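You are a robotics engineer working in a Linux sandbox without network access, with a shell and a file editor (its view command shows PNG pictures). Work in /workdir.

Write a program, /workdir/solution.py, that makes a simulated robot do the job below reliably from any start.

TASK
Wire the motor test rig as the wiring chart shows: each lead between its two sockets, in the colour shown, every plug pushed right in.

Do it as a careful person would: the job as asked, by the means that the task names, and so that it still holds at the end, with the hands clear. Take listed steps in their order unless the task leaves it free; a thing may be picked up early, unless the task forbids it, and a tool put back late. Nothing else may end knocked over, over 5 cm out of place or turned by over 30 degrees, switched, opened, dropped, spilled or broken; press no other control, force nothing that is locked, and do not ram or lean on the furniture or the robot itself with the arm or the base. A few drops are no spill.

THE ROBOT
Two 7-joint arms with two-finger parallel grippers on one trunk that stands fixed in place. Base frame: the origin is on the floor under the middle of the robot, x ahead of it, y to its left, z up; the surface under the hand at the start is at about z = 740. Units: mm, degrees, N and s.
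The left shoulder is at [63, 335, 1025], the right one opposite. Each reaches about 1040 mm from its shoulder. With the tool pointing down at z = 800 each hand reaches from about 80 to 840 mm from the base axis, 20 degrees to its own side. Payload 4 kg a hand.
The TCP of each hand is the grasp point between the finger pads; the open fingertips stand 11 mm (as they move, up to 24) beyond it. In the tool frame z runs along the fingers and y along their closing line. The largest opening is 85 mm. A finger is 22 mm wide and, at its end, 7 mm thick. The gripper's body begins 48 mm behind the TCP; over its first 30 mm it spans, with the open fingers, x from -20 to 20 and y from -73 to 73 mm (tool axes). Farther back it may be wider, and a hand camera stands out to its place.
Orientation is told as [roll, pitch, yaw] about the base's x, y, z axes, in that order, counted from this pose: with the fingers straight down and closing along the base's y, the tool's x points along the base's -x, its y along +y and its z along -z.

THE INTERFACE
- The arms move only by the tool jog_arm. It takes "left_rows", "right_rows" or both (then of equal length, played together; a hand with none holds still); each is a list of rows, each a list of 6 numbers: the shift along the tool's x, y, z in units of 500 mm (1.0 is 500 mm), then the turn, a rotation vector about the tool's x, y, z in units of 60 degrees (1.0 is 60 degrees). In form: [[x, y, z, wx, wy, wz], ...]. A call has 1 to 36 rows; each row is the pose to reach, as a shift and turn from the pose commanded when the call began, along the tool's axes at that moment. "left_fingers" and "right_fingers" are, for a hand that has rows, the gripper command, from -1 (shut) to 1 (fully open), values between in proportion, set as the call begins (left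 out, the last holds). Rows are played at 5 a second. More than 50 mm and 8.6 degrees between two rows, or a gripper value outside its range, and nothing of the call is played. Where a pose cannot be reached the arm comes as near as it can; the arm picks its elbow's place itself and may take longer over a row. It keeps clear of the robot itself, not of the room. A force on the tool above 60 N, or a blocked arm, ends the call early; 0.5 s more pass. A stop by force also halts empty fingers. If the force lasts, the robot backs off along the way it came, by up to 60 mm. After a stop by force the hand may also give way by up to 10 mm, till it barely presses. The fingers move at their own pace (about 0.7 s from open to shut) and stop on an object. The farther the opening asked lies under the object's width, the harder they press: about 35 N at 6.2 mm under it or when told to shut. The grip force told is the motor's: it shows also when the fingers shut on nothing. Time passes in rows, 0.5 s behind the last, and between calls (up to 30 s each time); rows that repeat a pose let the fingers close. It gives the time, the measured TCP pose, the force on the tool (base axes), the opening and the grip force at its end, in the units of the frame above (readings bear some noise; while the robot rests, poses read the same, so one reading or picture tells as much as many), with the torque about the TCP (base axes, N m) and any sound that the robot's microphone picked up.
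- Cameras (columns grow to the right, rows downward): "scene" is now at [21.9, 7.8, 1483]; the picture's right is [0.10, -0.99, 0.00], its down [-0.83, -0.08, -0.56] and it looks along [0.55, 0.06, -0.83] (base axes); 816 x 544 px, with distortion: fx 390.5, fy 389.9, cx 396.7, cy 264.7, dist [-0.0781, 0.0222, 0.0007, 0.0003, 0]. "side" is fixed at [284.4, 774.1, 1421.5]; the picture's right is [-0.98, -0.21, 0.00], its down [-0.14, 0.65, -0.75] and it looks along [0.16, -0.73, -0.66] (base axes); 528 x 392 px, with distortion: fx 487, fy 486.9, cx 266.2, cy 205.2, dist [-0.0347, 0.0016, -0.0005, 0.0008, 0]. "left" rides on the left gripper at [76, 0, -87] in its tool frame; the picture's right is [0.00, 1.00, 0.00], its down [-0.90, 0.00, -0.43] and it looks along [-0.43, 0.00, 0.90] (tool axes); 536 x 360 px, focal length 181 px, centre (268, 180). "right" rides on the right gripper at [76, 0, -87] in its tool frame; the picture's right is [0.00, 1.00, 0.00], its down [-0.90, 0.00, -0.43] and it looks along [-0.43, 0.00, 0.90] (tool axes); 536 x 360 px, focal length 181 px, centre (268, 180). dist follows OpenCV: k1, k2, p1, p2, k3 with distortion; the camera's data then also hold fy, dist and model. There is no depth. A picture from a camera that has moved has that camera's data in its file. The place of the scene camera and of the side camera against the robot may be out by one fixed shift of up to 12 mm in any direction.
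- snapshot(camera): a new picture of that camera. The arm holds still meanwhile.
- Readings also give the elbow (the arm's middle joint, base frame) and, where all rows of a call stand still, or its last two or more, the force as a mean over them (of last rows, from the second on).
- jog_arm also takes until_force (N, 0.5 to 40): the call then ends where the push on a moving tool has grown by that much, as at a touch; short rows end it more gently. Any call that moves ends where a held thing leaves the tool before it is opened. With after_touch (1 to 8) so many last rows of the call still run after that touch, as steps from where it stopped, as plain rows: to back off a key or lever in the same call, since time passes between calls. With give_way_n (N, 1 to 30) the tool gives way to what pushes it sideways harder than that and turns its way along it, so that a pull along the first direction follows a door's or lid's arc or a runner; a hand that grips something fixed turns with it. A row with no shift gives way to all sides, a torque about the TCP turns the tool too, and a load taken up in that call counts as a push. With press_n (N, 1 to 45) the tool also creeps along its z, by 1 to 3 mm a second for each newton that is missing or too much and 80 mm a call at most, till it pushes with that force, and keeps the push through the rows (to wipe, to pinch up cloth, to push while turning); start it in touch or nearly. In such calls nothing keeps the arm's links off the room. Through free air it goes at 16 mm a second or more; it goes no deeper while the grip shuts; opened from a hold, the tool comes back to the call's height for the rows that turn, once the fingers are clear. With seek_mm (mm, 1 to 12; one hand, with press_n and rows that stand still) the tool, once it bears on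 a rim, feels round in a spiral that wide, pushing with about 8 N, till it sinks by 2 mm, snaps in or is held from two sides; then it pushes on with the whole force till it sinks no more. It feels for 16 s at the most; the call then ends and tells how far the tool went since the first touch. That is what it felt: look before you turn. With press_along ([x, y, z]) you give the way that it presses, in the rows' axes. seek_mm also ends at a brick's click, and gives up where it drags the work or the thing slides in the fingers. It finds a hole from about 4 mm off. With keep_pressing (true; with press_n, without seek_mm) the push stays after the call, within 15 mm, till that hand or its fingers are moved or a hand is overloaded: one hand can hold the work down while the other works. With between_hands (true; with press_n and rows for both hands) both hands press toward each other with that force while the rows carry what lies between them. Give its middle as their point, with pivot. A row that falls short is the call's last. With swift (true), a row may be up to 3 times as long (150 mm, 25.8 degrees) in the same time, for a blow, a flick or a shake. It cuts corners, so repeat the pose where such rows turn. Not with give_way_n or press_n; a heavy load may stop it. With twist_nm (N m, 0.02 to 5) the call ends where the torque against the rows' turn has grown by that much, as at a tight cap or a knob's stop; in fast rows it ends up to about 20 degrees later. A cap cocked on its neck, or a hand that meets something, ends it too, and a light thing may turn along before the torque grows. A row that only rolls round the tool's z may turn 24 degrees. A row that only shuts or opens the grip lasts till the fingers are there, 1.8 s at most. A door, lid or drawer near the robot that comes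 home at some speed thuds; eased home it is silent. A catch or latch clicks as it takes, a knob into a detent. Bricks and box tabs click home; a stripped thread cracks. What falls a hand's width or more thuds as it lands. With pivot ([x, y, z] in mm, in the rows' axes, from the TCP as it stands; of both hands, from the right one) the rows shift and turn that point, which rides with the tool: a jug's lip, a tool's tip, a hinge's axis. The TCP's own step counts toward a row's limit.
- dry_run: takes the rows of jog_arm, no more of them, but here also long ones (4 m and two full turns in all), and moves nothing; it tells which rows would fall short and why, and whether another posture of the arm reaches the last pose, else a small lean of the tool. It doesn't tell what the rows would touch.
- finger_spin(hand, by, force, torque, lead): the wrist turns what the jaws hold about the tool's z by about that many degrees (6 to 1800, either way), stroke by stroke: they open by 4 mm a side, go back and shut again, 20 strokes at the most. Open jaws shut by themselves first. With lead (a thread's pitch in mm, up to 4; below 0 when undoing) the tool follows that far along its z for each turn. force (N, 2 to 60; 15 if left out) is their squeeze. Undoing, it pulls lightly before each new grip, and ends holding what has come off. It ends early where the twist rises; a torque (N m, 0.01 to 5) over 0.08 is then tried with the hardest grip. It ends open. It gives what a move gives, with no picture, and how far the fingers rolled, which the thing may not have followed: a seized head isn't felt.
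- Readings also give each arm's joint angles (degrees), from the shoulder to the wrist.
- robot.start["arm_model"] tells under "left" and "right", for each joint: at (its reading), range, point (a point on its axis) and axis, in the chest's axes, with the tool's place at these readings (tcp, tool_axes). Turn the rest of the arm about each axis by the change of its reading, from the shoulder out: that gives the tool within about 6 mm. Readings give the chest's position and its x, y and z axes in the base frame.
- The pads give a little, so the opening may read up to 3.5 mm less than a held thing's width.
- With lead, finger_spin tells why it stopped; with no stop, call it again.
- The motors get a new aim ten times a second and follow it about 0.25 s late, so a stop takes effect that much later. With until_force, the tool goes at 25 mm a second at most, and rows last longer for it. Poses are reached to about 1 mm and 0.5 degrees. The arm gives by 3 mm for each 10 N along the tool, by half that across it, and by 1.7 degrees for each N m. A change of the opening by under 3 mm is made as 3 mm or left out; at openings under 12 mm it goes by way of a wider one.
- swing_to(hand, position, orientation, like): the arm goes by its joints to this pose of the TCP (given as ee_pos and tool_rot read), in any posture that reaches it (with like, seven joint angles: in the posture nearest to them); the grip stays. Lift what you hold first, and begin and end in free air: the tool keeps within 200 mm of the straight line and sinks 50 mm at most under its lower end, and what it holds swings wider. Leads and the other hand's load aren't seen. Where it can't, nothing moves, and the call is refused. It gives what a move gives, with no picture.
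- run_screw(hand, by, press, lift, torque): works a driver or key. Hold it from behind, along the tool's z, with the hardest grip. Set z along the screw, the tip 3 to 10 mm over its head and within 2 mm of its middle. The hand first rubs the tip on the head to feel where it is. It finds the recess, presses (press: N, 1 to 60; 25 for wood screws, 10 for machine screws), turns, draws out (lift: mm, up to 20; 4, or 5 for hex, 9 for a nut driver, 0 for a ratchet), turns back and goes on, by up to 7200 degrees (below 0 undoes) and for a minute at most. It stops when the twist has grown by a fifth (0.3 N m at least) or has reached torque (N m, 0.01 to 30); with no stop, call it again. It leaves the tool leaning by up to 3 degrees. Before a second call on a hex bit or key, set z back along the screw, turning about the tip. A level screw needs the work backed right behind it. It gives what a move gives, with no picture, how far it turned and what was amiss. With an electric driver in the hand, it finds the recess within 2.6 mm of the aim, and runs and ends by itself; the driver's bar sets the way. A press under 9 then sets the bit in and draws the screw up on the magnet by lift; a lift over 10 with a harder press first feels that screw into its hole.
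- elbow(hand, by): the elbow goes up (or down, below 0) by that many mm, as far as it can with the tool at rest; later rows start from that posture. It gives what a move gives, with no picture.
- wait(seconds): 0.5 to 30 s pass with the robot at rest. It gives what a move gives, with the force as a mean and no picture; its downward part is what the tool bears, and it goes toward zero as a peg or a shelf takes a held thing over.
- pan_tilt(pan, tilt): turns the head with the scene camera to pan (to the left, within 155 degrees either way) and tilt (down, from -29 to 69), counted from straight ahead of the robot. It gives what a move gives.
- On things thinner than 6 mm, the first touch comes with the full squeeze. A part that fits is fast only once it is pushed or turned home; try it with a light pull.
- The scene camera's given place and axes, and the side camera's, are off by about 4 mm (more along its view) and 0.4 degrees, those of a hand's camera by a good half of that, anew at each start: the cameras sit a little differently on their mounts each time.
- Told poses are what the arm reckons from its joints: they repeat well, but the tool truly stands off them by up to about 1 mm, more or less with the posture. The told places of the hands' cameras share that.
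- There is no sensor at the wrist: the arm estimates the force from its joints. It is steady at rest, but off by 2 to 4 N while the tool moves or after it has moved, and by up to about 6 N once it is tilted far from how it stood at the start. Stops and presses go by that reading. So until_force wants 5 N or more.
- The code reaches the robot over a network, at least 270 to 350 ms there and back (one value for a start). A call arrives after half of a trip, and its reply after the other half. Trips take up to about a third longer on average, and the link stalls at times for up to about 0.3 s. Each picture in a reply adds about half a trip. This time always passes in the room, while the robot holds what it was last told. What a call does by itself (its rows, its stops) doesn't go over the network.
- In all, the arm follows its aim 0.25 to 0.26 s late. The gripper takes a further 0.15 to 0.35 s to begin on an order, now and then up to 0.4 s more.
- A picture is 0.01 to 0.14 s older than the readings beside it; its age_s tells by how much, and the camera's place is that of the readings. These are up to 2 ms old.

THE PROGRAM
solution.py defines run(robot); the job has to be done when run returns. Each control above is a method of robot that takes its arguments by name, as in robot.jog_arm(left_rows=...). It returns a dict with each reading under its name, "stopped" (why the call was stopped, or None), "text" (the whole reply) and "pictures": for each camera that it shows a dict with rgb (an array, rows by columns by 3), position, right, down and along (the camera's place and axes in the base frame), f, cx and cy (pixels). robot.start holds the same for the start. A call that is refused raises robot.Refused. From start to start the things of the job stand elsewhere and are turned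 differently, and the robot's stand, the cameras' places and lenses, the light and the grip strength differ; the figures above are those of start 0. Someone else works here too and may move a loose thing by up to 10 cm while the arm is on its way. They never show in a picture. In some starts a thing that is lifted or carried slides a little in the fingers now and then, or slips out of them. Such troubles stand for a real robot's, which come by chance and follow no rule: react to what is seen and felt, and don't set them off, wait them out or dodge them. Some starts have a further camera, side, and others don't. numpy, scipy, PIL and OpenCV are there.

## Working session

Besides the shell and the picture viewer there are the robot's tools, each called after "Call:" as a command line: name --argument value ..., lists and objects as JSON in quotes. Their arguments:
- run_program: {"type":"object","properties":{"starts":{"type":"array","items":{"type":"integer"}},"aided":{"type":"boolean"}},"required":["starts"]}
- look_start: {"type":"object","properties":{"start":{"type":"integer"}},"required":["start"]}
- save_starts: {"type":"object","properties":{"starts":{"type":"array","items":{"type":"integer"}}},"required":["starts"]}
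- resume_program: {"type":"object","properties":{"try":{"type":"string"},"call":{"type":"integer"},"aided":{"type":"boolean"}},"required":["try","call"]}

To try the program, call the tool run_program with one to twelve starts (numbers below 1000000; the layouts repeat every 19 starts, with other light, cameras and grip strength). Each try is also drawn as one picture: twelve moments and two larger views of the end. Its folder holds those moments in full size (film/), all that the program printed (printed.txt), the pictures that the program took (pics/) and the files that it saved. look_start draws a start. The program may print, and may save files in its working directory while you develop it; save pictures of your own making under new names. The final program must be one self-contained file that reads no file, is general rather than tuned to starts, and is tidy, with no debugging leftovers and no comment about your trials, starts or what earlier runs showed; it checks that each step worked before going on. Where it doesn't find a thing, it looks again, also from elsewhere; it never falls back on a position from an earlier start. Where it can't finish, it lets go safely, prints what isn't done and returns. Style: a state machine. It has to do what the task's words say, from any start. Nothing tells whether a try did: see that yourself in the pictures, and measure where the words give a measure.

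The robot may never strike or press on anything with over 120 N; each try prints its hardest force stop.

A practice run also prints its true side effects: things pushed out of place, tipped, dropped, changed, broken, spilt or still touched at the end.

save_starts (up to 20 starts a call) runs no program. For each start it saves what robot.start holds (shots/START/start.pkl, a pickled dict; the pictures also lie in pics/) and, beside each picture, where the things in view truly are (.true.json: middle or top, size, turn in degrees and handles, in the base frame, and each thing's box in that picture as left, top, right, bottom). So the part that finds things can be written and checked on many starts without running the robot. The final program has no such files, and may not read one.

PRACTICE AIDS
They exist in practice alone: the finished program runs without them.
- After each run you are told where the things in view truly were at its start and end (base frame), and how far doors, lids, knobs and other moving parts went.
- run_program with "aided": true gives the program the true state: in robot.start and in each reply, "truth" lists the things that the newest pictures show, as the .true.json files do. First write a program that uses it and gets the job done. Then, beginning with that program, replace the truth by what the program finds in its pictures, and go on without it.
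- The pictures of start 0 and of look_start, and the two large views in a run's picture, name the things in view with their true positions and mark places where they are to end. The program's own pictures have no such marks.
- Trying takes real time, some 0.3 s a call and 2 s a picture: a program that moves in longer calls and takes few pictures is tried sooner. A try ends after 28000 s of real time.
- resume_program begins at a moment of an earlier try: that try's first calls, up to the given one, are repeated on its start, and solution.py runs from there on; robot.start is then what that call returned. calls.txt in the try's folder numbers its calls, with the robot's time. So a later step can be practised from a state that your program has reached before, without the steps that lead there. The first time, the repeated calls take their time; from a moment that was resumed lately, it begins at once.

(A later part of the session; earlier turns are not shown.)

```bash
cd /workdir && cat src/a_head.py src/e_hand.py
```

```text
"""Wire the motor test rig as its wiring chart shows.

Lengths are mm, angles degrees, and places are in the robot's base frame unless said otherwise.
"""
from itertools import product

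import cv2
import numpy as np
from scipy import ndimage
from scipy.optimize import least_squares
from scipy.spatial.transform import Rotation

# The rig's board: sockets as (away from the user, to the left), from the middle of the driver's row.
SOCKETS = {
    "BATTERY -": (92, 100), "BATTERY +": (92, 56), "IN": (92, 6), "OUT": (92, -38), "SIG": (92, -100),
    "GND": (48, 56), "V+": (48, -56), "PWM": (48, -100),
    "A+": (0, 100), "A-": (0, 56), "B+": (0, -56), "B-": (0, -100),
    "MOTOR 1 +": (-52, 100), "MOTOR 1 -": (-52, 56), "MOTOR 2 +": (-52, -56), "MOTOR 2 -": (-52, -100),
}
# The grey rings round them belong to a print that is a little smaller than the board.
RINGS = {name: 0.985 * np.array(at) + (0.3, 0.0) for name, at in SOCKETS.items()}
DRIVER = (27.0, 0.0)            # middle of the red driver module
RING_RADIUS = 6.9
BOARD_HEIGHT = 34.0
BOARD_SPAN = (-100, 160, -130, 130)
PARTS = (                       # what stands on the board: its span, its height, and the colour of its body
    ((-78, -54, -31, 31), 27, None), ((5, 51, -23, 23), 12, "red"), ((31, 47, -13, 13), 22, "black"),
    ((129, 155, 38, 118), 18, "black"), ((126, 158, -36, 4), 25, "red"), ((126, 150, -109, -85), 17, "black"),
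)
TABLE_HEIGHT = 740.0            # roughly; the survey measures it
WORK_AREA, WORK_REACH = (575.0, 0.0), 330.0     # the part of the table that is searched for the board

# The chart: how it leans back, and the size and height (along the card) of its drawing of the board.
CHART_LEAN, CHART_SCALE, CHART_RISE = 30.0, 0.995, 107.5

# The racks and the plugs.
RACK_HEIGHT, RACK_WIDTH, RACK_PITCH, RACK_SLOTS = 18.0, 20.0, 40.0, 8
PLUG_RADIUS, BODY_LENGTH, PIN_LENGTH = 6.5, 32.0, 15.0
CORD_HEIGHT = 8.0               # where the cord leaves the body, above its foot
CORD_LENGTH = 390.0
COLOURS = ("yellow", "blue", "green", "red", "black")

# The gripper.
PAD_POINT = 13.5                # where a plug's axis crosses the pads, beyond the TCP
GRIP_HEIGHT = 23.0              # and how far that lies above the foot of its body
GRIP_OPENING = 27.0
CAMERA_OFFSET = 76.0            # of a hand's camera, along the tool's x
WRIST_LENGTH = 309.5
ARM_REACH = 280.0, 712.0        # between which the wrist is at ease, from the shoulder

# The work.
HEAD_POSES = (None, dict(pan=8, tilt=50), dict(pan=-10, tilt=45), dict(pan=20, tilt=58), dict(pan=0, tilt=38))
SURVEY_POSES = (((40, 120, 130), 30, 0, 0), ((10, 30, 90), 45, 20, 0), ((30, 40, 80), 70, 0, 20),
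                ((20, 175, 130), 90, 0, 0))     # (from the board, yaw, pitch, roll) for the left hand
RACK_SPOTS = (20, 170), (-30, 120), (60, 200)                   # to look down on, in the board's frame
INSPECTION_SPOTS = (-60, 45), (20, 45), (100, 45), (90, -15)
CARRY_HEIGHT = 44.0             # of a carried plug's tip over the board
CORD_WAY = 115.0                # cords are led outward and a little toward the user, away from the free sockets
SLANT = 60.0                    # between the fingers and a plug that is taken up to be stood in the rack
LAY_WAY = 25.0                  # a plug is laid down with its pin ahead and this much outward
HAUL_PITCH = -50.0              # of a hand that holds a lead high up
UPRIGHT_SCORE = 0.3             # the least score of a standing plug
LOOSE_SCORE = 0.7               # and of a lying one, its pin included
MAX_TRIES, MAX_MISHAPS = 14, 6  # for one plug, and refused calls in all

UP = np.array([0.0, 0.0, 1.0])
TOOL_DOWN = np.diag([-1.0, 1.0, -1.0])


def unit(v):
    return np.asarray(v, float) / np.linalg.norm(v, axis=-1, keepdims=True)


def heading(angle):
    """The level unit vector at this angle from the base's x."""
    a = np.radians(angle)
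    return np.stack([np.cos(a), np.sin(a), np.zeros_like(a)], -1)


def bearing(v):
    return float(np.degrees(np.arctan2(v[1], v[0])))


def wrap(angle):
    return (angle + 180.0) % 360.0 - 180.0


def turn(axis, angle):
    return Rotation.from_rotvec(np.asarray(axis, float) * angle, degrees=True).as_matrix()


def tool_axes(yaw, pitch=0.0, roll=0.0):
    """The tool's axes as columns. A positive pitch lifts the camera's side away from the table."""
    return Rotation.from_euler("xyz", [roll, pitch, yaw], degrees=True).as_matrix() @ TOOL_DOWN


def ramp(x, low, high):
    return np.clip((x - low) / (high - low), 0.0, 1.0)


# ---------------------------------------------------------------------------------------- the arms

def finger_reach(opening):
    """How far the fingertips stand beyond the TCP."""
    return 23.0 - 12.0 * (opening / 85.0) ** 2.4


def hand_shape(opening):
    """Points on the fingers, their links, the camera and the gripper's body, in the tool's frame."""
    half, tip = opening / 2, finger_reach(opening)
    edge = [(half, tip), (half + 7, tip), (half + 13, tip - 10), (half + 14, tip - 39), (half + 22, tip - 42),
            (half + 31, tip - 45), (half * 0.8 + 39, -34), (half * 0.6 + 47, -47), (half * 0.3 + 58, -60), (68, -73)]
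    points = [(x, y, z) for y, z in edge for x in (-11.5, 0, 11.5)]
    points += [(x, y, z) for x, z in ((20, -52), (66, -95), (80, -89), (92, -85), (103, -105), (-45, -85), (-56, -85))
               for y in (6, 19)]
    return np.array([(x, side * y, z) for x, y, z in points for side in (1, -1)])


class Hand:
    """One arm with its gripper and camera."""

    def __init__(self, robot, name):
        self.robot, self.name = robot, name
        self.side = 1 if name == "left" else -1
        self.shoulder = np.array([63.0, 335.0 * self.side, 1025.0])
        self.mount, self.white = np.zeros(6), None
        self.misses = []            # how far from the aim plugs went home, in the tool's axes
        self.popped = False         # whether a plug was heard to leave its socket
        self.shut = False           # whether the fingers were last told to shut
        self.fell_short = False     # whether a pose was out of reach since the arm was last parked
        self.reply = robot.start

    @property
    def position(self):
        return np.array(self.reply[self.name + "_ee_pos"], float)

    @property
    def axes(self):
        roll, pitch, yaw = self.reply[self.name + "_tool_rot"]
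        return tool_axes(yaw, pitch, roll)

    @property
    def pose(self):
        return self.position, self.axes

    @property
    def opening(self):
        return self.reply[self.name + "_opening"]

    @property
    def holding(self):
        return self.shut and self.opening > 8

    @property
    def joints(self):
        return self.reply[self.name + "_joint angles"]

    @property
    def cramped(self):
        """Whether the arm has drifted into a poor posture, as with its wrist bent the other way."""
        return self.fell_short or self.joints[5] < 10

    @property
    def bias(self):
        return np.median([np.zeros(3)] + self.misses, axis=0)

    def wound(self, place, yaw):
        """How far the last joint is wound up with this yaw: it is at its ends near 0 and 360."""
        return (self.side * (yaw - bearing(place - self.shoulder))) % 360

    def stretch(self, place, axes):
        """How much too far from the shoulder the wrist would be, or too near to it."""
        distance = np.linalg.norm(place - WRIST_LENGTH * axes[:, 2] - self.shoulder, axis=-1)
        return np.maximum(distance - ARM_REACH[1], ARM_REACH[0] - distance)

    def within_reach(self, place, axes):
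        """The place, shifted on its level toward the shoulder or away from it as far as needed."""
        wrist = place - WRIST_LENGTH * axes[:, 2] - self.shoulder
        near, far = np.sqrt(np.maximum(np.square(ARM_REACH) - wrist[2] ** 2, 0))
        distance = np.linalg.norm(wrist[:2])
        return place + (np.clip(distance, near, far) - distance) * heading(bearing(wrist))

    def row_to(self, place, axes):
        origin, frame = self.pose
        angle = Rotation.from_matrix(frame.T @ axes).as_rotvec(degrees=True)
        return [float(v) for v in np.r_[frame.T @ (place - origin) / 500, angle / 60]]

    def jog(self, poses, opening=None, **options):
        """Play the poses as the rows of one call. True unless it ended early."""
        if opening is not None:
            self.shut = opening == 0
            options[self.name + "_fingers"] = float(np.clip(opening / 42.5 - 1, -1, 1))
        options[self.name + "_rows"] = [self.row_to(*pose) for pose in poses]
        self.reply = self.robot.jog_arm(**options)
        self.popped |= self.heard("pop")
        short = "out of reach" in self.reply["text"]
        self.fell_short |= short
        return not (short or self.reply["stopped"])

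    def move(self, *goals, step=35.0, **options):
        """Go straight from goal to goal, each a place or (place, axes), and come to rest. True if it got there."""
        p0, r0 = self.pose
        poses = []
        for goal in goals:
            p1, r1 = goal if isinstance(goal, tuple) else (goal, r0)
            swing = Rotation.from_matrix(r0.T @ r1).as_rotvec(degrees=True)
            count = int(np.ceil(max(np.linalg.norm(p1 - p0) / step, np.linalg.norm(swing) / 7.0, 1e-6)))
            poses += [(p0 + (p1 - p0) * k / count, r0 @ turn(swing, k / count)) for k in range(1, count + 1)]
            p0, r0 = poses[-1]
        for part in (poses[k:k + 20] for k in range(0, len(poses), 20)):
            if not self.jog(part + part[-1:] * 2, **options):
                break
        near = np.linalg.norm(self.position - p0) < 6 and np.abs(self.axes - r0).max() < 0.08
        return near and not self.reply["stopped"]

    def travel(self, place, axes, height, **options):
        """Go to the pose at no less than this height, round the way that the last joint allows."""
        start, now = self.pose
        angles = [Rotation.from_matrix(r @ TOOL_DOWN).as_euler("xyz", degrees=True) for r in (now, axes)]
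        winding = 180 - self.joints[6]
        winding += wrap(self.wound(start, angles[0][2]) - winding)
        angles[0][2] = bearing(start - self.shoulder) + self.side * winding
        angles[1][2] = bearing(place - self.shoulder) + self.side * self.wound(place, angles[1][2])
        ends = [np.r_[p[:2], max(p[2], height)] for p in (start, place)]
        legs = int(abs(angles[1][2] - angles[0][2]) // 60) + 1
        goals = []
        for share in np.linspace(0, 1, legs + 1):
            roll, pitch, yaw = angles[0] + share * (angles[1] - angles[0])
            attitude = tool_axes(yaw, pitch, roll)
            goals.append((self.within_reach(ends[0] + share * (ends[1] - ends[0]), attitude), attitude))
        return self.move(*goals, (np.array(place, float), axes), **options)

    def rise(self, by, **options):
        return self.move(self.position + by * UP, **options)

    def park(self):
        """Go out of the scene camera's view, into a posture that leaves every joint room."""
        place, yaw = [350.0, 480.0 * self.side, 1030.0], 80.0 * self.side
        self.travel(np.array(place), tool_axes(yaw), 1000)
        try:
            self.reply = self.robot.swing_to(hand=self.name, position=place, orientation=[0.0, 0.0, yaw],
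                                             like=[-27.0, 5.0, 0.0, 105.0, 0.0, 70.0, 127.0])
        except self.robot.Refused:
            pass
        self.fell_short = False

    def grip(self, opening):
        self.jog([self.pose], opening)

    def press(self, force, rows=2, **options):
        """Push straight down."""
        self.jog([self.pose] * rows, press_n=force, press_along=[float(v) for v in -self.axes[2]], **options)

    def heard(self, sound):
        return any(line.startswith("heard") and sound in line for line in self.reply["text"].splitlines())

    def look(self):
        return View(self.robot.snapshot(camera=self.name)["pictures"][self.name], self.mount, self.white)
```

```bash
cd /workdir && sed -n 1,400p src/h_main.py
```

```text
# ----------------------------------------------------------------------------------------- the job

class End:
    """One plug of a lead: where it is and where it has to go."""

    def __init__(self, hand, colour, slot, socket, standing):
        self.hand, self.colour, self.slot, self.socket = hand, colour, slot, socket
        self.partner = None
        self.standing = standing    # whether it is thought to stand in its slot
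        self.lies_at = None         # where it was last known to lie
        self.laid = False           # whether it was put down out of the way, to wait for its turn
        self.done = False
        self.tries = self.setbacks = self.hauls = 0
        self.failures = []

    def can_be_hauled(self):
        return self.hauls < 3 and (self.partner.done or self.partner.standing)

    def urgency(self):
        """Plugs that lie about come first, and those that give trouble last."""
        return 2 if self.setbacks >= 3 else int(self.standing or self.laid)

    def note_failure(self, place, axes=TOOL_DOWN):
        self.setbacks += 1
        self.failures.append((place, axes))

    def distrust(self, place, axes=TOOL_DOWN):
        """A cost for grips and slots that are like those that have failed."""
        return sum(25 * np.exp(-np.sum((place - at) ** 2) / 50 - np.sum((axes - turned) ** 2) / 0.15)
                   for at, turned in self.failures)


def grip_place(foot, axes):
    """Where the TCP grips the upright plug with this foot."""
    return foot + GRIP_HEIGHT * UP - PAD_POINT * axes[:, 2]


def loose_grips(plug):
    """Ways to grip a lying plug, as (cost, kind, yaw, pitch, opening, where the middle of the fingertips goes)."""
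    aside = heading(plug.yaw + 90)
    attitudes = [("across", about, pitch) for about in (0, 180) for pitch in (0, 15, -15, -30)]
    attitudes += [("slanted", 0, SLANT - 90 + plug.slope)] * (abs(plug.slope) < 25)
    gaps = (6.5, 6.5), (8, 3), (3, 8), (2.5, 2.5), (8, 0.8), (0.8, 8)
    for (kind, about, pitch), twist, along, (left, right) in product(attitudes, range(-24, 25, 12), (0, 4, -5), gaps):
        width = 2 * PLUG_RADIUS + 20 * np.tan(np.radians(abs(twist)))
        cost = 8 / (min(left, right) + 0.5) + 0.4 * abs(twist) + max(along, -2.5 * along)
        cost += (kind == "across") * (25 + 0.2 * abs(pitch))
        middle = plug.foot + (GRIP_HEIGHT + along - 4 * (kind == "slanted")) * plug.axis + (left - right) / 2 * aside
        yield cost, kind, plug.yaw + about + twist, pitch, width + left + right, middle
    for about, shift, along in product((90, -90), (0, 3, -3, 6, -6), (0, 4, -4)):
        middle = plug.middle + (along - PIN_LENGTH / 2) * plug.axis + shift * aside
        yield 40 + abs(shift) + abs(along) + abs(plug.slope), "endwise", plug.yaw + about, 0, 58, middle


class Wiring:
    """The state machine. Each state is a method that returns the next one."""

    def __init__(self, robot):
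        self.robot = robot
        self.hands = [Hand(robot, name) for name in ("left", "right")]
        self.head_poses = iter(HEAD_POSES)
        self.unsurveyed = list(self.hands)
        self.board = self.chart = None
        self.wires, self.ends, self.racks = [], [], {}
        self.unseen, self.shaken = set(), set()     # plugs in their sockets, yet to be looked at or pushed again
        self.hand = self.end = None                 # who works, and on which plug
        self.hold = self.loose = None               # how that plug is held, or how it lies
        self.lay_pose = self.lay_spot = None        # how and where it can be put down
        self.spin = 0.0                             # how it is to be turned
        self.yaw = self.rack_yaw = 0.0              # the tool's yaw for setting it in, and for putting it back
        self.target = self.depth = None             # the hole, and how far the tip was felt to be below the TCP
        self.attempts = self.mishaps = 0            # at this hole, and steps that broke off

    def run(self):
        state = self.study_chart
        while state is not None and self.mishaps <= MAX_MISHAPS + 1:
            print('=====', state.__name__, self.end and self.end.socket)  #D
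            try:
                state = state()
            except (self.robot.Refused, ValueError) as error:
                print(f"The step '{state.__name__}' broke off: {error}")
                self.mishaps += 1
                state = self.let_go
        missing = self.free_sockets()
        print("Not done: no plug is home in " + ", ".join(missing) if missing else "Done: every lead is wired.")

    # ---- what is known of the rig

    def free_sockets(self):
        taken = {end.socket for end in self.ends if end.done}
        return [name for name in SOCKETS if name not in taken]

    def on_own_side(self, spot):
        """The place of a spot of the board that is given for the left hand, mirrored for the right one."""
        return self.board.place(np.multiply(spot, (1, self.hand.side)))

    def foot_of(self, end):
        return self.board.socket(end.socket) if end.done else end.slot

    def upright_plugs(self):
        """The colour and the foot of each plug that stands in a rack or a socket."""
        return [(end.colour, self.foot_of(end)) for end in self.ends if end.done or end.standing]

    def ground(self, points, margin=0.0):
        """The height of whatever stands within the margin of each point, leads aside."""
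        board = self.board
        x, y, _ = board.local(points).T
        height = np.full(len(points), board.table)
        for (x0, x1, y0, y1), top, _ in ((BOARD_SPAN, 0, None),) + PARTS:
            covered = (x > x0 - margin) & (x < x1 + margin) & (y > y0 - margin) & (y < y1 + margin)
            height[covered] = board.origin[2] + top
        for slots in self.racks.values():
            way, offsets = unit(slots[-1] - slots[0]), points - slots.mean(0)
            along, across = np.abs(offsets @ way), np.abs(offsets @ np.cross(UP, way))
            height[(along < RACK_PITCH * 3.8 + margin) & (across < RACK_WIDTH / 2 + margin)] = slots[0, 2]
        for _, foot in self.upright_plugs():
            height[np.linalg.norm((points - foot)[:, :2], axis=1) < PLUG_RADIUS + 1.5 + margin] = foot[2] + BODY_LENGTH
        return height

    def strain(self, place, axes, yaw, opening=GRIP_OPENING):
        """How awkward a pose is for the working hand: its last joint, its reach and the chart count."""
        hand = self.hand
        wound = hand.wound(place, yaw)
        joint = 0.3 * max(0, 35 - wound, wound - 140) + 10 * max(0, 14 - wound, wound - 346)
        stretch = hand.stretch(np.array([place, np.r_[place[:2], self.board.origin[2] + 95]]), axes).max()
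        room = self.chart.clearance(place + hand_shape(opening) @ axes.T).min()
        return joint + 2 * max(0, stretch) + 3 * max(0, 14 - room)

    def crowding(self, place, axes, opening):
        """A cost for a pose in which the hand would touch the rig, or nearly so."""
        points = place + hand_shape(opening) @ axes.T
        inside, near, fairly_near = ((self.ground(points, margin) - points[:, 2]).max() for margin in (0, 1.2, 3))
        return (inside > 0) * (40 + 3 * inside) + 8 * (near > 0) + 6 * (fairly_near > 0)

    def pinches_upright(self, place, axes, opening):
        """Whether a plug that stands somewhere would be between the fingers."""
        tops = np.array([foot + (BODY_LENGTH - 3) * UP for _, foot in self.upright_plugs()]).reshape(-1, 3)
        x, y, z = ((tops - place) @ axes).T
        return np.any((np.abs(x) < 11 + PLUG_RADIUS) & (np.abs(y) < opening / 2) & (z < finger_reach(opening)))

    def track_board(self, view, search=True, afresh=False):
        """Correct the board's place by the free sockets in view; search for it if they aren't as expected."""
        board, rings = self.board, find_rings(view, self.board, self.free_sockets())
        if search and (afresh or not rings):
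            moved, _ = search_board(view, self.board, 110, 12)
            found = find_rings(view, moved, self.free_sockets())
            print('searched', moved.pose - self.board.pose, len(found), len(rings))  #D
            if len(found) > len(rings):
                board, rings = moved, found
        if rings:
            self.board = fit_board(view, rings, board)
        print('rings', len(rings), self.board.pose - board.pose)  #D

    def take_turn(self, hand):
        """One arm works at a time, from a good posture and with the other out of its way."""
        if self.hand is not None and (self.hand is not hand or hand.cramped):
            self.hand.park()
        self.hand = hand
        return hand

    def look_down(self, spot, height=70):
        """A picture from right above the spot, or from as near to that as the reach and the chart allow."""
        hand, height = self.hand, self.board.origin[2] + height
        axes = tool_axes(hand.side * 90)
        place = hand.within_reach(np.r_[spot[:2], height] - CAMERA_OFFSET * axes[:, 0], axes)
        while self.chart.clearance(place + hand_shape(GRIP_OPENING) @ axes.T).min() < 15:
            place[0] -= 5
        hand.travel(place, axes, height, opening=GRIP_OPENING)
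        return hand.look()

    # ---- states: getting to know the rig

    def study_chart(self):
        """Find the board and read the chart with the head's camera, from another angle each time."""
        for hand in self.hands:
            hand.park()
        for head_pose in self.head_poses:
            if head_pose:
                self.robot.pan_tilt(**head_pose)
            view = View(self.robot.snapshot(camera="scene")["pictures"]["scene"])
            board, _ = search_board(view, Board(*WORK_AREA, TABLE_HEIGHT + BOARD_HEIGHT, 0), WORK_REACH, 30)
            chart = search_chart(view, board)
            wires = chart and read_chart(view, chart)
            print('chart', head_pose, board.pose, wires and len(wires))  #D
            if wires:
                self.board, self.chart, self.wires = board, chart, wires
                return self.survey
        return self.finish

    def survey(self):
        """Calibrate the next hand's camera on the board."""
        hand = self.take_turn(self.unsurveyed[0])
        side, views, rings = hand.side, [], []
        for offset, yaw, pitch, roll in SURVEY_POSES:
            axes = tool_axes(side * yaw, pitch, side * roll)
            place = hand.within_reach(self.board.origin + np.multiply(offset, (1, side, 1)), axes)
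            hand.travel(place, axes, self.board.origin[2] + (80 if views else 150))
            views.append(hand.look())
            board, _ = search_board(views[-1], self.board, *((12, 1.5) if any(rings) else (110, 9)))
            found = find_rings(views[-1], board, self.free_sockets())
            if len(found) >= 3:
                self.board = fit_board(views[-1], found, board, free_height=True)
            rings.append(find_rings(views[-1], self.board, self.free_sockets()) if len(found) >= 3 else {})
            print(self.board.pose, len(rings[-1]))  #D
        if sum(map(bool, rings)) < 3:
            return self.study_chart
        hand.mount, self.board = calibrate(views, rings, self.board)
        view, names = next(pair for pair in zip(views, rings) if pair[1])
        hand.white = paper_white(view, self.board, names)
        print('mount', hand.mount, self.board.pose, 'white', hand.white)  #D
        return self.read_rack

    def read_rack(self):
        """List the plugs in the rack on the working hand's side, and give each its socket."""
        hand, ends = self.hand, []
        for spot in (None,) + RACK_SPOTS:
            view = hand.look() if spot is None else self.look_down(self.on_own_side(spot), 130)
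            slots, colours, scores = find_rack(view, self.board, hand.side)
            print(slots[0], slots[-1], colours, scores)  #D
            found = self.match_leads(slots, colours, scores > 0.3)
            if len(found) > len(ends):
                ends, self.racks[hand] = found, slots
            if len(ends) == RACK_SLOTS:
                break
        self.ends += ends
        self.unsurveyed.remove(hand)
        return self.choose

    def match_leads(self, slots, colours, filled):
        """The ends of the rack's leads. Each lead gets the open wire of its colour that lies most on its side."""
        hand, ends = self.hand, []
        for k, colour in enumerate(colours):
            taken = {end.socket for end in self.ends + ends}
            wires = [wire[1:] for wire in self.wires if wire[0] == colour and wire[1] not in taken]
            if wires and filled[2 * k:2 * k + 2].any():
                sockets = max(wires, key=lambda names: hand.side * sum(SOCKETS[name][1] for name in names))
                sockets = sorted(sockets, key=lambda name: (SOCKETS[name][0], -hand.side * SOCKETS[name][1]))
                pair = [End(hand, colour, slots[i], name, filled[i]) for i, name in enumerate(sockets, 2 * k)]
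                pair[0].partner, pair[1].partner = pair[1], pair[0]
                ends += pair
        return ends

    def next_end(self):
        """The plug whose turn it is. Those in a rack go from its near end to the far one."""
        return min((end for end in self.ends if not end.done and end.tries < MAX_TRIES), key=End.urgency, default=None)

    def choose(self):
        if self.hand.popped:
            self.shaken = {end for end in self.ends if end.done}
            self.unseen |= self.shaken
            self.hand.popped = False
        self.end = self.next_end()
        if self.shaken or (self.unseen and not self.end):
            return self.inspect
        if not self.end:
            return self.survey if self.unsurveyed else self.finish
        self.end.tries += 1
        self.take_turn(self.end.hand)
        return self.find if self.end.standing else self.search

    # ---- states: from the rack to the socket

    def attitudes(self, foot, target, spin):
        """Yaws for gripping and for inserting, `spin` apart if possible, and a pitch that suits both."""
        hand, side, best = self.hand, self.hand.side, (np.inf,)
        slacks = 0, -10, 10, -20, 20, -40, 40, -70, 70, -110, 110
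        for slack, pitch, yaw in product(slacks, range(0, -31, -3), range(-20, 161, 5)):
            yaws = side * yaw, side * (yaw + slack) + spin
            past_the_stop = abs(hand.wound(foot, yaws[0]) - hand.wound(target, yaws[1])) > 180
            cost = 0.5 * abs(pitch) + 0.3 * abs(slack) + 0.02 * abs(side * yaws[1] - 60) + 1000 * past_the_stop
            for at, angle in zip((foot, target), yaws):
                if cost < best[0]:
                    axes = tool_axes(angle, pitch)
                    place = grip_place(at, axes)
                    cost += self.strain(place, axes, angle) + (self.end.distrust(place, axes) if self.end else 0)
            best = min(best, (cost, *yaws, pitch))
        return best[1:]

    def sight_upright(self):
        """Look closely at the upright plug, from two sides if in doubt: its foot and its cord's bearing, or Nones."""
        hand, end = self.hand, self.end
        guess = self.foot_of(end)
        others = [self.look_down(guess - (50, 0, 0))] if end.tries > 1 else []
        yaw, _, pitch = self.attitudes(guess, self.board.socket(end.socket), 0)
        axes = tool_axes(yaw, pitch)
        hand.travel(grip_place(guess, axes) + 45 * UP + 15 * heading(yaw), axes, self.board.origin[2] + 75,
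                    opening=GRIP_OPENING)
        view = hand.look()
        foot, score = fit_standing([view], end.colour, guess)
        score = min([score] + [fit_standing([other], end.colour, foot, 1.0)[1] for other in others])
        print('plug', foot, foot - guess, round(score, 2), 'cord', cord_bearing(view, end.colour, foot))  #D
        return (foot, cord_bearing(view, end.colour, foot)) if score > UPRIGHT_SCORE else (None, None)

    def grip_upright(self, foot, target, spin):
        """Grip the upright plug so that it can be turned by `spin` and set in the target. True if it is held."""
        hand, end = self.hand, self.end
        self.rack_yaw, self.yaw, pitch = self.attitudes(foot, target, spin)
        axes = tool_axes(self.rack_yaw, pitch)
        place = grip_place(foot, axes)
        if hand.move((place + 28 * UP, axes)) and hand.move((place, axes), step=12):
            hand.grip(0)
            if 11.0 < hand.opening < 13.6:
                self.hold = Hold(hand.axes.T @ (foot - hand.position) * (1, 0, 1), -pitch)
                self.lay_spot = self.outside(end.slot)
                self.lay_pose = self.lay_spot + 40 * UP, axes
                end.standing = end.done = end.laid = False
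                end.lies_at = None
                return True
        print('! bad grip', end.socket, hand.opening)  #D
        end.note_failure(place, axes)
        hand.grip(GRIP_OPENING)
        hand.rise(45)
        return False

    def find(self):
        """Find the plug in its slot, and how to turn it so that its cord will lie clear of the other plugs."""
        hand, end = self.hand, self.end
        foot, cord = self.sight_upright()
        if foot is None:
            end.standing = False
            return self.search
        end.slot = foot
        way = hand.side * bearing(foot - self.board.socket(end.socket))
        way = np.clip(way, CORD_WAY + hand.side * self.board.yaw, 150)
        self.spin = np.clip(wrap(hand.side * way - (hand.side * 90 if cord is None else cord)), -110, 110)
        return self.pick

    def pick(self):
        end = self.end
        if self.grip_upright(end.slot, self.board.socket(end.socket), self.spin):
            return self.carry
        end.standing = end.setbacks % 2 == 1    # after every second failure it is searched for afresh
        return self.choose

    def over(self, target, height):
        """The pose that holds the plug upright with its tip this high over the target."""
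        axes = tool_axes(self.yaw, -self.hold.lean)
        return target + height * UP + axes @ (self.hand.bias - self.hold.tip), axes

    def sunk(self):
        """How far the held plug's tip is below the rim of the target."""
        return self.target[2] - (self.hand.position + self.hand.axes @ self.hold.tip)[2]

    def miss(self):
        """How far the hand has gone sideways from its aim."""
        return (self.hand.position - self.over(self.target, 0)[0]) * (1, 1, 0)

    def carry(self):
        """Lift the plug and bring it over its socket. If the arm doesn't get there, it goes back in the rack."""
        hand, socket = self.hand, self.board.socket(self.end.socket)
        self.depth, self.attempts = None, 0
        place, axes = self.over(socket, CARRY_HEIGHT)
        arrived = hand.move(hand.position + 25 * UP, np.r_[hand.position[:2], place[2]], (place, axes), step=20)
        if not hand.holding:
            return self.lost
        if arrived:
            return self.aim
        print('! carry fell short', self.end.socket)  #D
        self.end.note_failure(grip_place(socket, axes), axes)
        return self.stand

    def aim(self):
        """Correct the hold and the socket's place by pictures from over the socket."""
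        hand = self.hand
        for high in (True, False):
            if not high:
                hand.move(self.over(self.board.socket(self.end.socket), 10), step=12, until_force=12)
            if not hand.holding:
                return self.lost
            view, before = hand.look(), self.board
            self.track_board(view, search=high, afresh=self.attempts >= 2)
            hold = measure_hold(view, self.end.colour, hand.pose, self.hold, self.depth)
            print('aim', hold and (hold.tip - self.hold.tip, round(hold.lean - self.hold.lean, 1)))  #D
            self.hold, self.depth = hold or self.hold, None
            if high and np.linalg.norm(self.board.origin - before.origin) > 10:
                hand.move(self.over(self.board.socket(self.end.socket), CARRY_HEIGHT))
        self.target = self.board.socket(self.end.socket)
        return self.insert

    def feel_for_hole(self, spiral):
        """Touch down on the target, and feel round for its hole if need be. True once the pin is well in."""
        hand = self.hand
        hand.move(self.over(self.target, 5), step=10, until_force=12)
        if hand.holding:
            hand.move(self.over(self.target, -7.5), step=2, until_force=6)
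        print('touch', round(self.sunk(), 1))  #D
        if hand.holding and self.sunk() > 3.5:
            hand.press(10, rows=4, give_way_n=1)
            print('direct', round(self.sunk(), 1))  #D
        if hand.holding and -3.5 < self.sunk() < 7:
            hand.press(10, seek_mm=spiral)
        print('sought', round(self.sunk(), 1))  #D
        return hand.holding and 6.5 < self.sunk() < PIN_LENGTH + 6

    def insert(self):
        """Set the pin in its socket and push the plug home, giving way sideways so that it doesn't jam."""
        hand, end = self.hand, self.end
        if not self.feel_for_hole(4):
            if not hand.holding:
                return self.lost
```

```bash
cd /workdir && sed -n 400,709p src/h_main.py; sed -n 165,200p runs/021_start134/log.txt
```

```text
                return self.lost
            self.attempts += 1
            self.depth = hand.position[2] - self.target[2]
            print('! no hole', end.socket, round(self.sunk(), 1))  #D
            hand.rise(CARRY_HEIGHT)
            return self.aim if self.attempts < 4 else self.stand
        snapped = hand.heard("snap")
        hand.press(20, rows=8, give_way_n=1)
        snapped |= hand.heard("snap")
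        print('RESULT', end.socket, snapped, round(self.sunk(), 1), 'miss', hand.axes.T @ self.miss(), 'bias', hand.bias)  #D
        if snapped:
            hand.misses.append(hand.bias + hand.axes.T @ self.miss())
            self.set_done(end)
        hand.grip(GRIP_OPENING)
        hand.rise(50)
        return self.choose if snapped else self.seat

    def set_done(self, end):
        end.done = True
        self.unseen.add(end)

    def press_top(self, end):
        """Push on the top of a plug in its socket with the shut fingertips. True if it is there, and home."""
        hand = self.hand
        top = self.board.socket(end.socket) + BODY_LENGTH * UP
        yaw, _, pitch = self.attitudes(top, top, 0)
        axes = tool_axes(yaw, pitch)
        place = top - finger_reach(0) * axes[:, 2]
        hand.travel(place + 22 * UP, axes, top[2] + 45, opening=0)
        hand.move(place - 8 * UP, step=2, until_force=6)
        touched = hand.position[2] > place[2] - 5
        print('top touch', hand.position - place)  #D
        if touched:
            hand.press(22, rows=8, give_way_n=1)
        home = touched and (hand.heard("snap") or abs(hand.position[2] - place[2]) < 2.5)
        print('! top', end.socket, home, round(hand.position[2] - place[2], 1))  #D
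        hand.rise(45)
        return home

    def seat(self):
        if self.press_top(self.end):
            self.set_done(self.end)
        return self.choose

    # ---- states: a plug that lies about

    def lost(self):
        """The plug has left the fingers. It may have dropped back into its slot."""
        print('! lost', self.end.socket)  #D
        self.hand.grip(max(GRIP_OPENING, self.hand.opening))
        self.end.standing, self.end.tries = True, self.end.tries + 1
        return self.find

    def look_for_loose(self, spots):
        """Pictures from over the spots, without the things that could be taken for the lost plug."""
        colour, views = self.end.colour, [self.look_down(spot) for spot in spots]
        for view in views:
            for foot in (foot for shade, foot in self.upright_plugs() if shade == colour):
                view.hide(colour, outline(view, foot, UP, 1.5))
            for span, top, _ in (part for part in PARTS if part[2] == colour):
                corners = self.board.place([(x, y) for x in span[:2] for y in span[2:]])
                view.hide(colour, np.r_[corners, corners + top / 2 * UP])
        return views

    def examine(self, place):
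        """Look closely at what may be the lost plug; give it if it is."""
        offsets = (-55, 0), (0, -45 * self.hand.side), (45, 0)
        views = self.look_for_loose([place[:2] + offset for offset in offsets])
        spots = spot_loose(views, self.end.colour, [(at - 50, at + 50) for at in place[:2]], [place[2] - PLUG_RADIUS])
        fits = [fit_loose(views, self.end.colour, spot) for spot in [place] + spots[:2]]
        plug, score = max(fits, key=lambda fit: fit[1])
        print('examine', place, round(score, 2), plug and (plug.middle - 7.5 * plug.axis, round(wrap(plug.yaw)), round(plug.slope)))  #D
        return plug if score > LOOSE_SCORE else None

    def search(self):
        """Look for the plug in its socket, where it last lay, beside the board, on the board and outside."""
        hand, end = self.hand, self.end
        print('search', end.socket)  #D
        first, views, tried = self.racks[hand][0], [], []
        if not end.laid:
            views = self.look_for_loose([self.board.socket(end.socket) + (ahead, 0, 0) for ahead in (-45, 45)])
            self.track_board(views[0])
            if self.stands_in_socket(end, views):
                return self.seat
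        self.loose = None if end.lies_at is None else self.examine(end.lies_at)
        area = (first[0] - 70, first[0] + 400), sorted(first[1] + hand.side * np.array([-330, 260]))
        for outward in (85, -25, 170, -135) if end.laid else (-25, -135, 85, -245):
            if self.loose:
                break
            views += self.look_for_loose([first + (ahead, hand.side * outward, 0) for ahead in (40, 150, 260)])
            spots = spot_loose(views, end.colour, area, np.linspace(self.board.table, self.board.origin[2], 3))
            spots = [spot for spot in spots if self.chart.clearance(spot) > 0
                     and self.ground(spot[None])[0] < spot[2] + 8]
            fits = sorted((fit_loose(views, end.colour, spot) for spot in spots[:14]), key=lambda fit: -fit[1])
            print('fits', [(p.middle, round(p.slope), round(s, 2)) for p, s in fits[:4] if p])  #D
            for plug in [plug for plug, score in fits[:4] if score > LOOSE_SCORE - 0.15]:
                if not self.loose and all(np.linalg.norm(plug.middle - at) > 15 for at in tried):
                    tried.append(plug.middle)
                    self.loose = self.examine(plug.middle)
        end.lies_at, end.laid = self.loose and self.loose.middle, False
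        if self.loose:
            return self.pick_loose
        print('! not found', end.socket)  #D
        if end.can_be_hauled():
            return self.haul
        end.standing, end.tries, end.setbacks = True, end.tries + 3, end.setbacks + 3
        return self.choose

    def stands_in_socket(self, end, views):
        foot = self.board.socket(end.socket)
        views = [view for view in views if view.shows(foot) and np.linalg.norm((view.position - foot)[:2]) < 130]
        scores = sorted(max(fit_standing([view], end.colour, foot + rise * UP, 2.0)[1] for rise in (0, 5))
                        for view in views)
        print('stands', end.socket, np.array(scores))  #D
        return len(scores) >= 2 and scores[-2] > 0.4

    def outside(self, slot):
        """Where a plug lies on the open table beside this slot."""
        return np.r_[slot[:2] + (0, self.hand.side * 100), self.board.table + PLUG_RADIUS]

    def clear_spot(self):
        """The place outside the rack that is most free of leads, within the reach of the cord and the arm."""
        hand, end, slots = self.hand, self.end, self.racks[self.hand]
        middle = self.outside(end.slot)
        view = self.look_down(middle)
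        grid = middle + level_grid((-160, 161), (-70, 71), 0, 2.0)
        leads = np.max([view.sample(view.patches(colour), grid) for colour in COLOURS], 0)
        cost = 400 * ndimage.gaussian_filter(np.where(view.shows(grid), leads, 0.1), 9)
        cost += np.abs(grid - middle) @ (0.1, 0.3, 0)
        for excess in (np.linalg.norm(grid - self.foot_of(end.partner), axis=-1) - 290,
                       hand.stretch(grid + 130 * UP, TOOL_DOWN) + 15, 75 - self.chart.clearance(grid),
                       slots[0, 0] - grid[..., 0], hand.side * (middle[1] - grid[..., 1]) - 35):
            cost += 2 * np.maximum(excess, 0)
        return grid.reshape(-1, 3)[np.argmin(cost)]

    def best_loose_grip(self):
        """The grip for the lying plug that has the most room: (kind, place, axes, opening)."""
        hand, plug, best = self.hand, self.loose, (np.inf,)
        floor = self.ground(plug.middle[None])[0]
        for cost, kind, yaw, pitch, opening, middle in sorted(loose_grips(plug), key=lambda grip: grip[0]):
            if cost >= best[0]:
                break
            axes = tool_axes(yaw, pitch)
            tips = np.r_[middle[:2], np.clip(floor + 1, middle[2] - 9, middle[2] - 4) + 11.5 * abs(axes[2, 0])]
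            place = tips - finger_reach(opening) * axes[:, 2]
            cost += self.crowding(place, axes, opening) + self.end.distrust(place, axes)
            cost += 100 * self.pinches_upright(place, axes, opening)
            cost += 0.5 * self.strain(place, axes, yaw, opening) + 5 * max(0, hand.stretch(place + 80 * UP, axes))
            wound = (hand.wound(place, yaw) + LAY_WAY - hand.side * plug.yaw) % 360
            cost += (kind != "slanted") * (max(0, 20 - wound, wound - 340) + 0.05 * abs(wound - 100))
            if cost < best[0]:
                best = cost, kind, place, axes, opening
                note = kind, round(cost), 'yaw', round(wrap(yaw)), 'pitch', round(pitch), 'opening', round(opening), 'crowd', round(self.crowding(place, axes, opening)), 'plug', plug.middle.round(), round(wrap(plug.yaw)), round(plug.slope)  #D
        print('grip', self.end.socket, *note)  #D
        return best[1:]

    def pick_loose(self):
        """Grip the lying plug: on the slant if there is room, so that it can be stood up, else as it fits."""
        hand, end, plug = self.hand, self.end, self.loose
        kind, place, axes, opening = self.best_loose_grip()
        if end.can_be_hauled() and (self.crowding(place, axes, opening) > 40 or end.setbacks >= 2):
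            return self.haul
        print('!', end.socket, kind)  #D
        self.lay_spot = self.clear_spot()
        width = BODY_LENGTH + PIN_LENGTH if kind == "endwise" else 2 * PLUG_RADIUS
        above = np.r_[place[:2], self.board.origin[2] + 70]
        if hand.travel(above, axes, above[2], opening=opening):
            hand.move((place + 18 * UP, axes), step=15, until_force=10)
            touched = not hand.move((place - UP, axes), step=3, until_force=6)
            if 2 < hand.position[2] - place[2] < 18:
                hand.press(8, rows=6, give_way_n=2)
            print('down', hand.position - place, touched)  #D
            if hand.position[2] < place[2] + 3.5:
                lift = finger_reach(width) - finger_reach(opening) + 0.8 * touched
                hand.move(np.r_[hand.position[:2], max(hand.position[2], place[2] - 1) + lift])
                hand.grip(0)
        if hand.holding and width - 3.5 < hand.opening < width + 4:
            lean = np.degrees(np.arccos(-hand.axes[:, 2] @ plug.axis))
            self.hold = Hold(hand.axes.T @ (plug.foot - hand.position) * (1, 0, 1), -lean)
            swing = turn(UP, wrap(hand.side * LAY_WAY - plug.yaw))
            self.lay_pose = self.lay_spot + swing @ (hand.position - plug.middle), swing @ hand.axes
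            free = hand.rise(30, step=3, until_force=8)
            if free and hand.move(np.r_[hand.position[:2], self.board.origin[2] + 95], step=15) and hand.holding:
                end.laid, end.setbacks = True, 0
                return self.stand if kind == "slanted" and self.next_end() in (end, None) else self.lay_down
        print('! bad loose grip', hand.opening, round(hand.position[2] - place[2]))  #D
        end.note_failure(place, axes)
        hand.grip(opening)
        hand.move(np.r_[hand.position[:2], max(hand.position[2], above[2])], step=20)
        return self.choose

    def haul(self):
        """Fetch a plug out of a tight or unknown place by its lead.

        Its partner is lifted until the plug hangs free, so that it can be let down outside the rack, and put back.
        """
        hand, end, partner = self.hand, self.end, self.end.partner
        spot = self.clear_spot()
        source = (end.slot + self.board.socket(end.socket)) / 2 if end.lies_at is None else end.lies_at
        put_back = self.carry if partner.done else self.stand
        end.hauls, self.end = end.hauls + 1, partner
        foot, _ = self.sight_upright()
        if foot is None or not self.grip_upright(foot, foot, 0):
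            return self.choose
        self.unseen.discard(partner)
        hand.rise(24, step=3)
        hand.popped = False
        low, high = self.board.table + CORD_LENGTH * np.array([0.55, 1.35])
        axes = tool_axes(bearing(source - hand.shoulder) + hand.side * 40, HAUL_PITCH)
        hand.move(hand.position + 70 * UP, (np.r_[source[:2], low], axes), step=20)
        if hand.holding:
            hand.move(np.r_[source[:2], high], step=10, until_force=8)
        print('! haul', end.socket, hand.reply["stopped"])  #D
        self.robot.snapshot(camera='scene')  #D
        if hand.holding and not hand.reply["stopped"]:
            hand.move(np.r_[spot[:2], high], np.r_[spot[:2], self.board.table + 0.85 * CORD_LENGTH], step=8)
            self.robot.snapshot(camera='scene')  #D
            end.lies_at, end.laid, end.setbacks = spot, True, 0
        if hand.holding:
            hand.move(self.over(foot, 75), step=15)
        self.robot.snapshot(camera='scene')  #D
        return put_back if hand.holding else self.lost

    def lay_down(self):
        """Put the plug on the open table outside the rack, turned so that it can be gripped on the slant."""
        hand, end = self.hand, self.end
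        place, axes = self.lay_pose
        hand.travel(place + 40 * UP, axes, self.board.origin[2] + 95, step=25)
        if not hand.holding:
            return self.lost
        hand.move((place - 3 * UP, axes), step=4, until_force=6)
        print('laid', self.lay_spot, hand.holding, hand.position - place)  #D
        end.lies_at, end.laid = self.lay_spot, True
        hand.grip(max(GRIP_OPENING, hand.opening + 14))
        hand.move(np.r_[hand.position[:2], self.board.origin[2] + 70], step=20)
        return self.choose

    def stand(self):
        """Stand the held plug in a free slot of the rack, from where it can be gripped afresh."""
        hand, end, options = self.hand, self.end, []
        taken = [foot for _, foot in self.upright_plugs()]
        liked = hand.side * 130 if self.hold.slanted else self.rack_yaw
        for slot, self.yaw in product(self.racks[hand], liked + hand.side * np.arange(-60, 6, 5)):
            if all(np.linalg.norm(slot - foot) > 15 for foot in taken):
                pose = self.over(slot, -PIN_LENGTH)
                cost = self.strain(*pose, self.yaw) + self.crowding(*pose, GRIP_OPENING) + end.distrust(slot)
                cost += 0.1 * np.linalg.norm(slot - end.slot) + 0.3 * abs(self.yaw - liked)
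                options.append((cost, self.yaw, slot))
        _, self.yaw, slot = min(options, key=lambda option: option[0])
        print('stand', slot, self.yaw, round(_), self.hold.foot, round(self.hold.lean))  #D
        arrived = hand.travel(*self.over(slot, 27), self.board.origin[2] + 95, step=25)
        for _ in range(3 if arrived else 0):
            if not hand.holding:
                return self.lost
            view = hand.look()
            hold = measure_hold(view, end.colour, hand.pose, self.hold)
            self.target = find_slot(view, slot)
            print('slanted', hold and (hand.axes @ (hold.tip - self.hold.tip), round(hold.lean, 1)), self.target - slot)  #D
            self.hold = hold or self.hold
            if self.hold.lean < -SLANT - 14:
                break
            if self.feel_for_hole(3) and np.linalg.norm(self.miss()) < 5:
                print('! stood', end.socket, round(self.sunk()))  #D
                hand.grip(GRIP_OPENING)
                back = hand.position - 30 * hand.axes[:, 2]
                hand.move(back, back + 50 * UP, step=15)
                end.slot, end.standing = self.target, True
                return self.choose
            print('! no stand', end.socket, self.miss(), round(self.sunk(), 1))  #D
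            hand.move(hand.position + 25 * UP, self.over(slot, 27))
        end.note_failure(slot)
        return self.lay_down

    # ---- states: the end

    def inspect(self):
        """See that one hand's plugs are in their sockets. Push on those that don't show, or that were shaken."""
        hands = [end.hand for end in self.unseen]
        hand = self.take_turn(self.hand if self.hand in hands else hands[0])
        views = [self.look_down(self.on_own_side(spot)) for spot in INSPECTION_SPOTS]
        self.track_board(views[1], search=bool(self.shaken))
        for end in self.ends:
            if end.hand is hand and end in self.unseen:
                if end in self.shaken or not self.stands_in_socket(end, views):
                    end.done = self.press_top(end)
                self.unseen.discard(end)
                self.shaken.discard(end)
        return self.choose

    def let_go(self):
        """After a step that broke off: set down what is held, rise, and go on unless it happens too often."""
        hand = self.hand
        if hand is not None:
            if hand.holding:
                hand.move(np.r_[hand.position[:2], self.board.table], step=6, until_force=6)
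                hand.grip(max(GRIP_OPENING, hand.opening + 14))
            hand.rise(80)
            hand.park()
        if self.mishaps >= MAX_MISHAPS:
            return self.finish
        return self.study_chart if hand is None else self.choose

    def finish(self):
        if self.hand is not None:
            self.hand.park()
        self.robot.snapshot(camera='scene')  #D


def run(robot):
    Wiring(robot).run()
  #85 169.8 l [681.3, -39.0, 822.2] [-0.1, -15.1, 35.0] F [-0.6, -0.3, 3.0] o 12.7 j7 99 {'l_force': 6} row 7 (left): the force on the tool changed by as much as wa
touch 3.3
  #86 172.7 l [681.4, -39.2, 815.9] [0.3, -15.3, 35.1] F [-0.7, -0.2, 1.8] o 12.7 j7 99 {'press_n': 10, 'seek_mm': 4} went : [0.0, -0.2, -5.1] | row 2 (left): it sank and bears again, or is held from two s
sought 9.6
  #87 175.1 l [681.5, -39.3, 810.3] [0.4, -15.5, 35.3] F [-2.1, 1.2, 19.0] o 12.7 j7 99 {'press_n': 20, 'e_way_n': 1} heard: snap
RESULT GND True 15.1 miss [ 0.27 -0.38 -0.08] bias [-0.12  0.01 -0.  ]
  #88 177.0 l [681.4, -39.2, 810.2] [0.3, -15.5, 35.3] F [0.1, -0.5, 1.6] o 27.6 j7 98 {'fingers': -0.36} 
  #89 178.6 l [679.8, -38.0, 845.1] [1.5, -14.9, 35.0] F [-0.8, -0.7, -0.4] o 27.6 j7 101  
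===== choose GND
===== find BATTERY -
  #90 182.2 l [740.3, 78.4, 837.8] [-0.2, -0.1, -5.2] F [-1.3, 0.0, 0.7] o 27.6 j7 164 {'fingers': -0.36} 
  #91 snapshot left
plug [726.65  79.33 757.94] [ 0.29  0.06 -0.  ] 0.83 cord 140.0
===== pick BATTERY -
  #92 184.8 l [728.4, 78.4, 823.4] [0.2, 0.1, 20.0] F [0.0, -1.1, 0.4] o 27.6 j7 135  
  #93 186.7 l [726.2, 79.2, 793.7] [0.2, 0.1, 20.0] F [-0.8, -0.9, 0.7] o 27.6 j7 134  
  #94 188.2 l [726.2, 79.7, 793.9] [0.2, 0.1, 20.0] F [-1.2, -0.7, 0.7] o 12.7 j7 134 {'fingers': -1.0} 
===== carry BATTERY -
  #95 190.5 l [725.7, 52.8, 869.2] [-0.3, -0.3, 18.2] F [-1.2, -0.4, 0.6] o 12.7 j7 139  left hand out of reach, approached as far as the arm can: ro
! carry fell short BATTERY -
===== stand BATTERY -
stand [686.34  79.41 757.94] 20 4 [-0.36 -0.   35.96] 0
  #96 193.1 l [686.0, 79.6, 835.7] [0.0, 0.0, 19.6] F [-1.0, -1.9, 1.0] o 12.7 j7 132  
  #97 snapshot left
slanted (array([ 0.7 , -1.37,  0.  ]), -0.1) [ 0.15 -0.47 -0.  ]
  #98 195.9 l [686.3, 80.1, 814.0] [0.0, 0.0, 20.1] F [-0.1, -0.2, 1.6] o 12.7 j7 132 {'l_force': 12} 
  #99 198.6 l [685.0, 80.6, 801.6] [0.0, -0.1, 20.1] F [-0.3, -0.8, 1.5] o 12.7 j7 131 {'l_force': 6} 
touch 7.3
  #100 200.3 l [685.1, 80.5, 793.8] [0.0, 0.0, 20.1] F [-3.0, -0.7, 6.5] o 12.7 j7 131 {'press_n': 10, 'e_way_n': 1} 
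direct 15.1
sought 15.1
! stood BATTERY - 15
  #101 202.3 l [685.1, 80.6, 793.7] [0.0, 0.0, 20.1] F [-1.8, -1.3, 1.9] o 27.3 j7 131 {'fingers': -0.36} 
  #102 204.8 l [685.4, 80.1, 871.4] [0.0, 0.0, 20.1] F [0.3, -1.3, 1.1] o 27.3 j7 132  
===== choose BATTERY -
  #103 210.1 l [350.3, 479.8, 1030.4] [0.2, 0.2, 79.8] F [0.3, -0.9, 0.5] o 27.3 j7 128  
```

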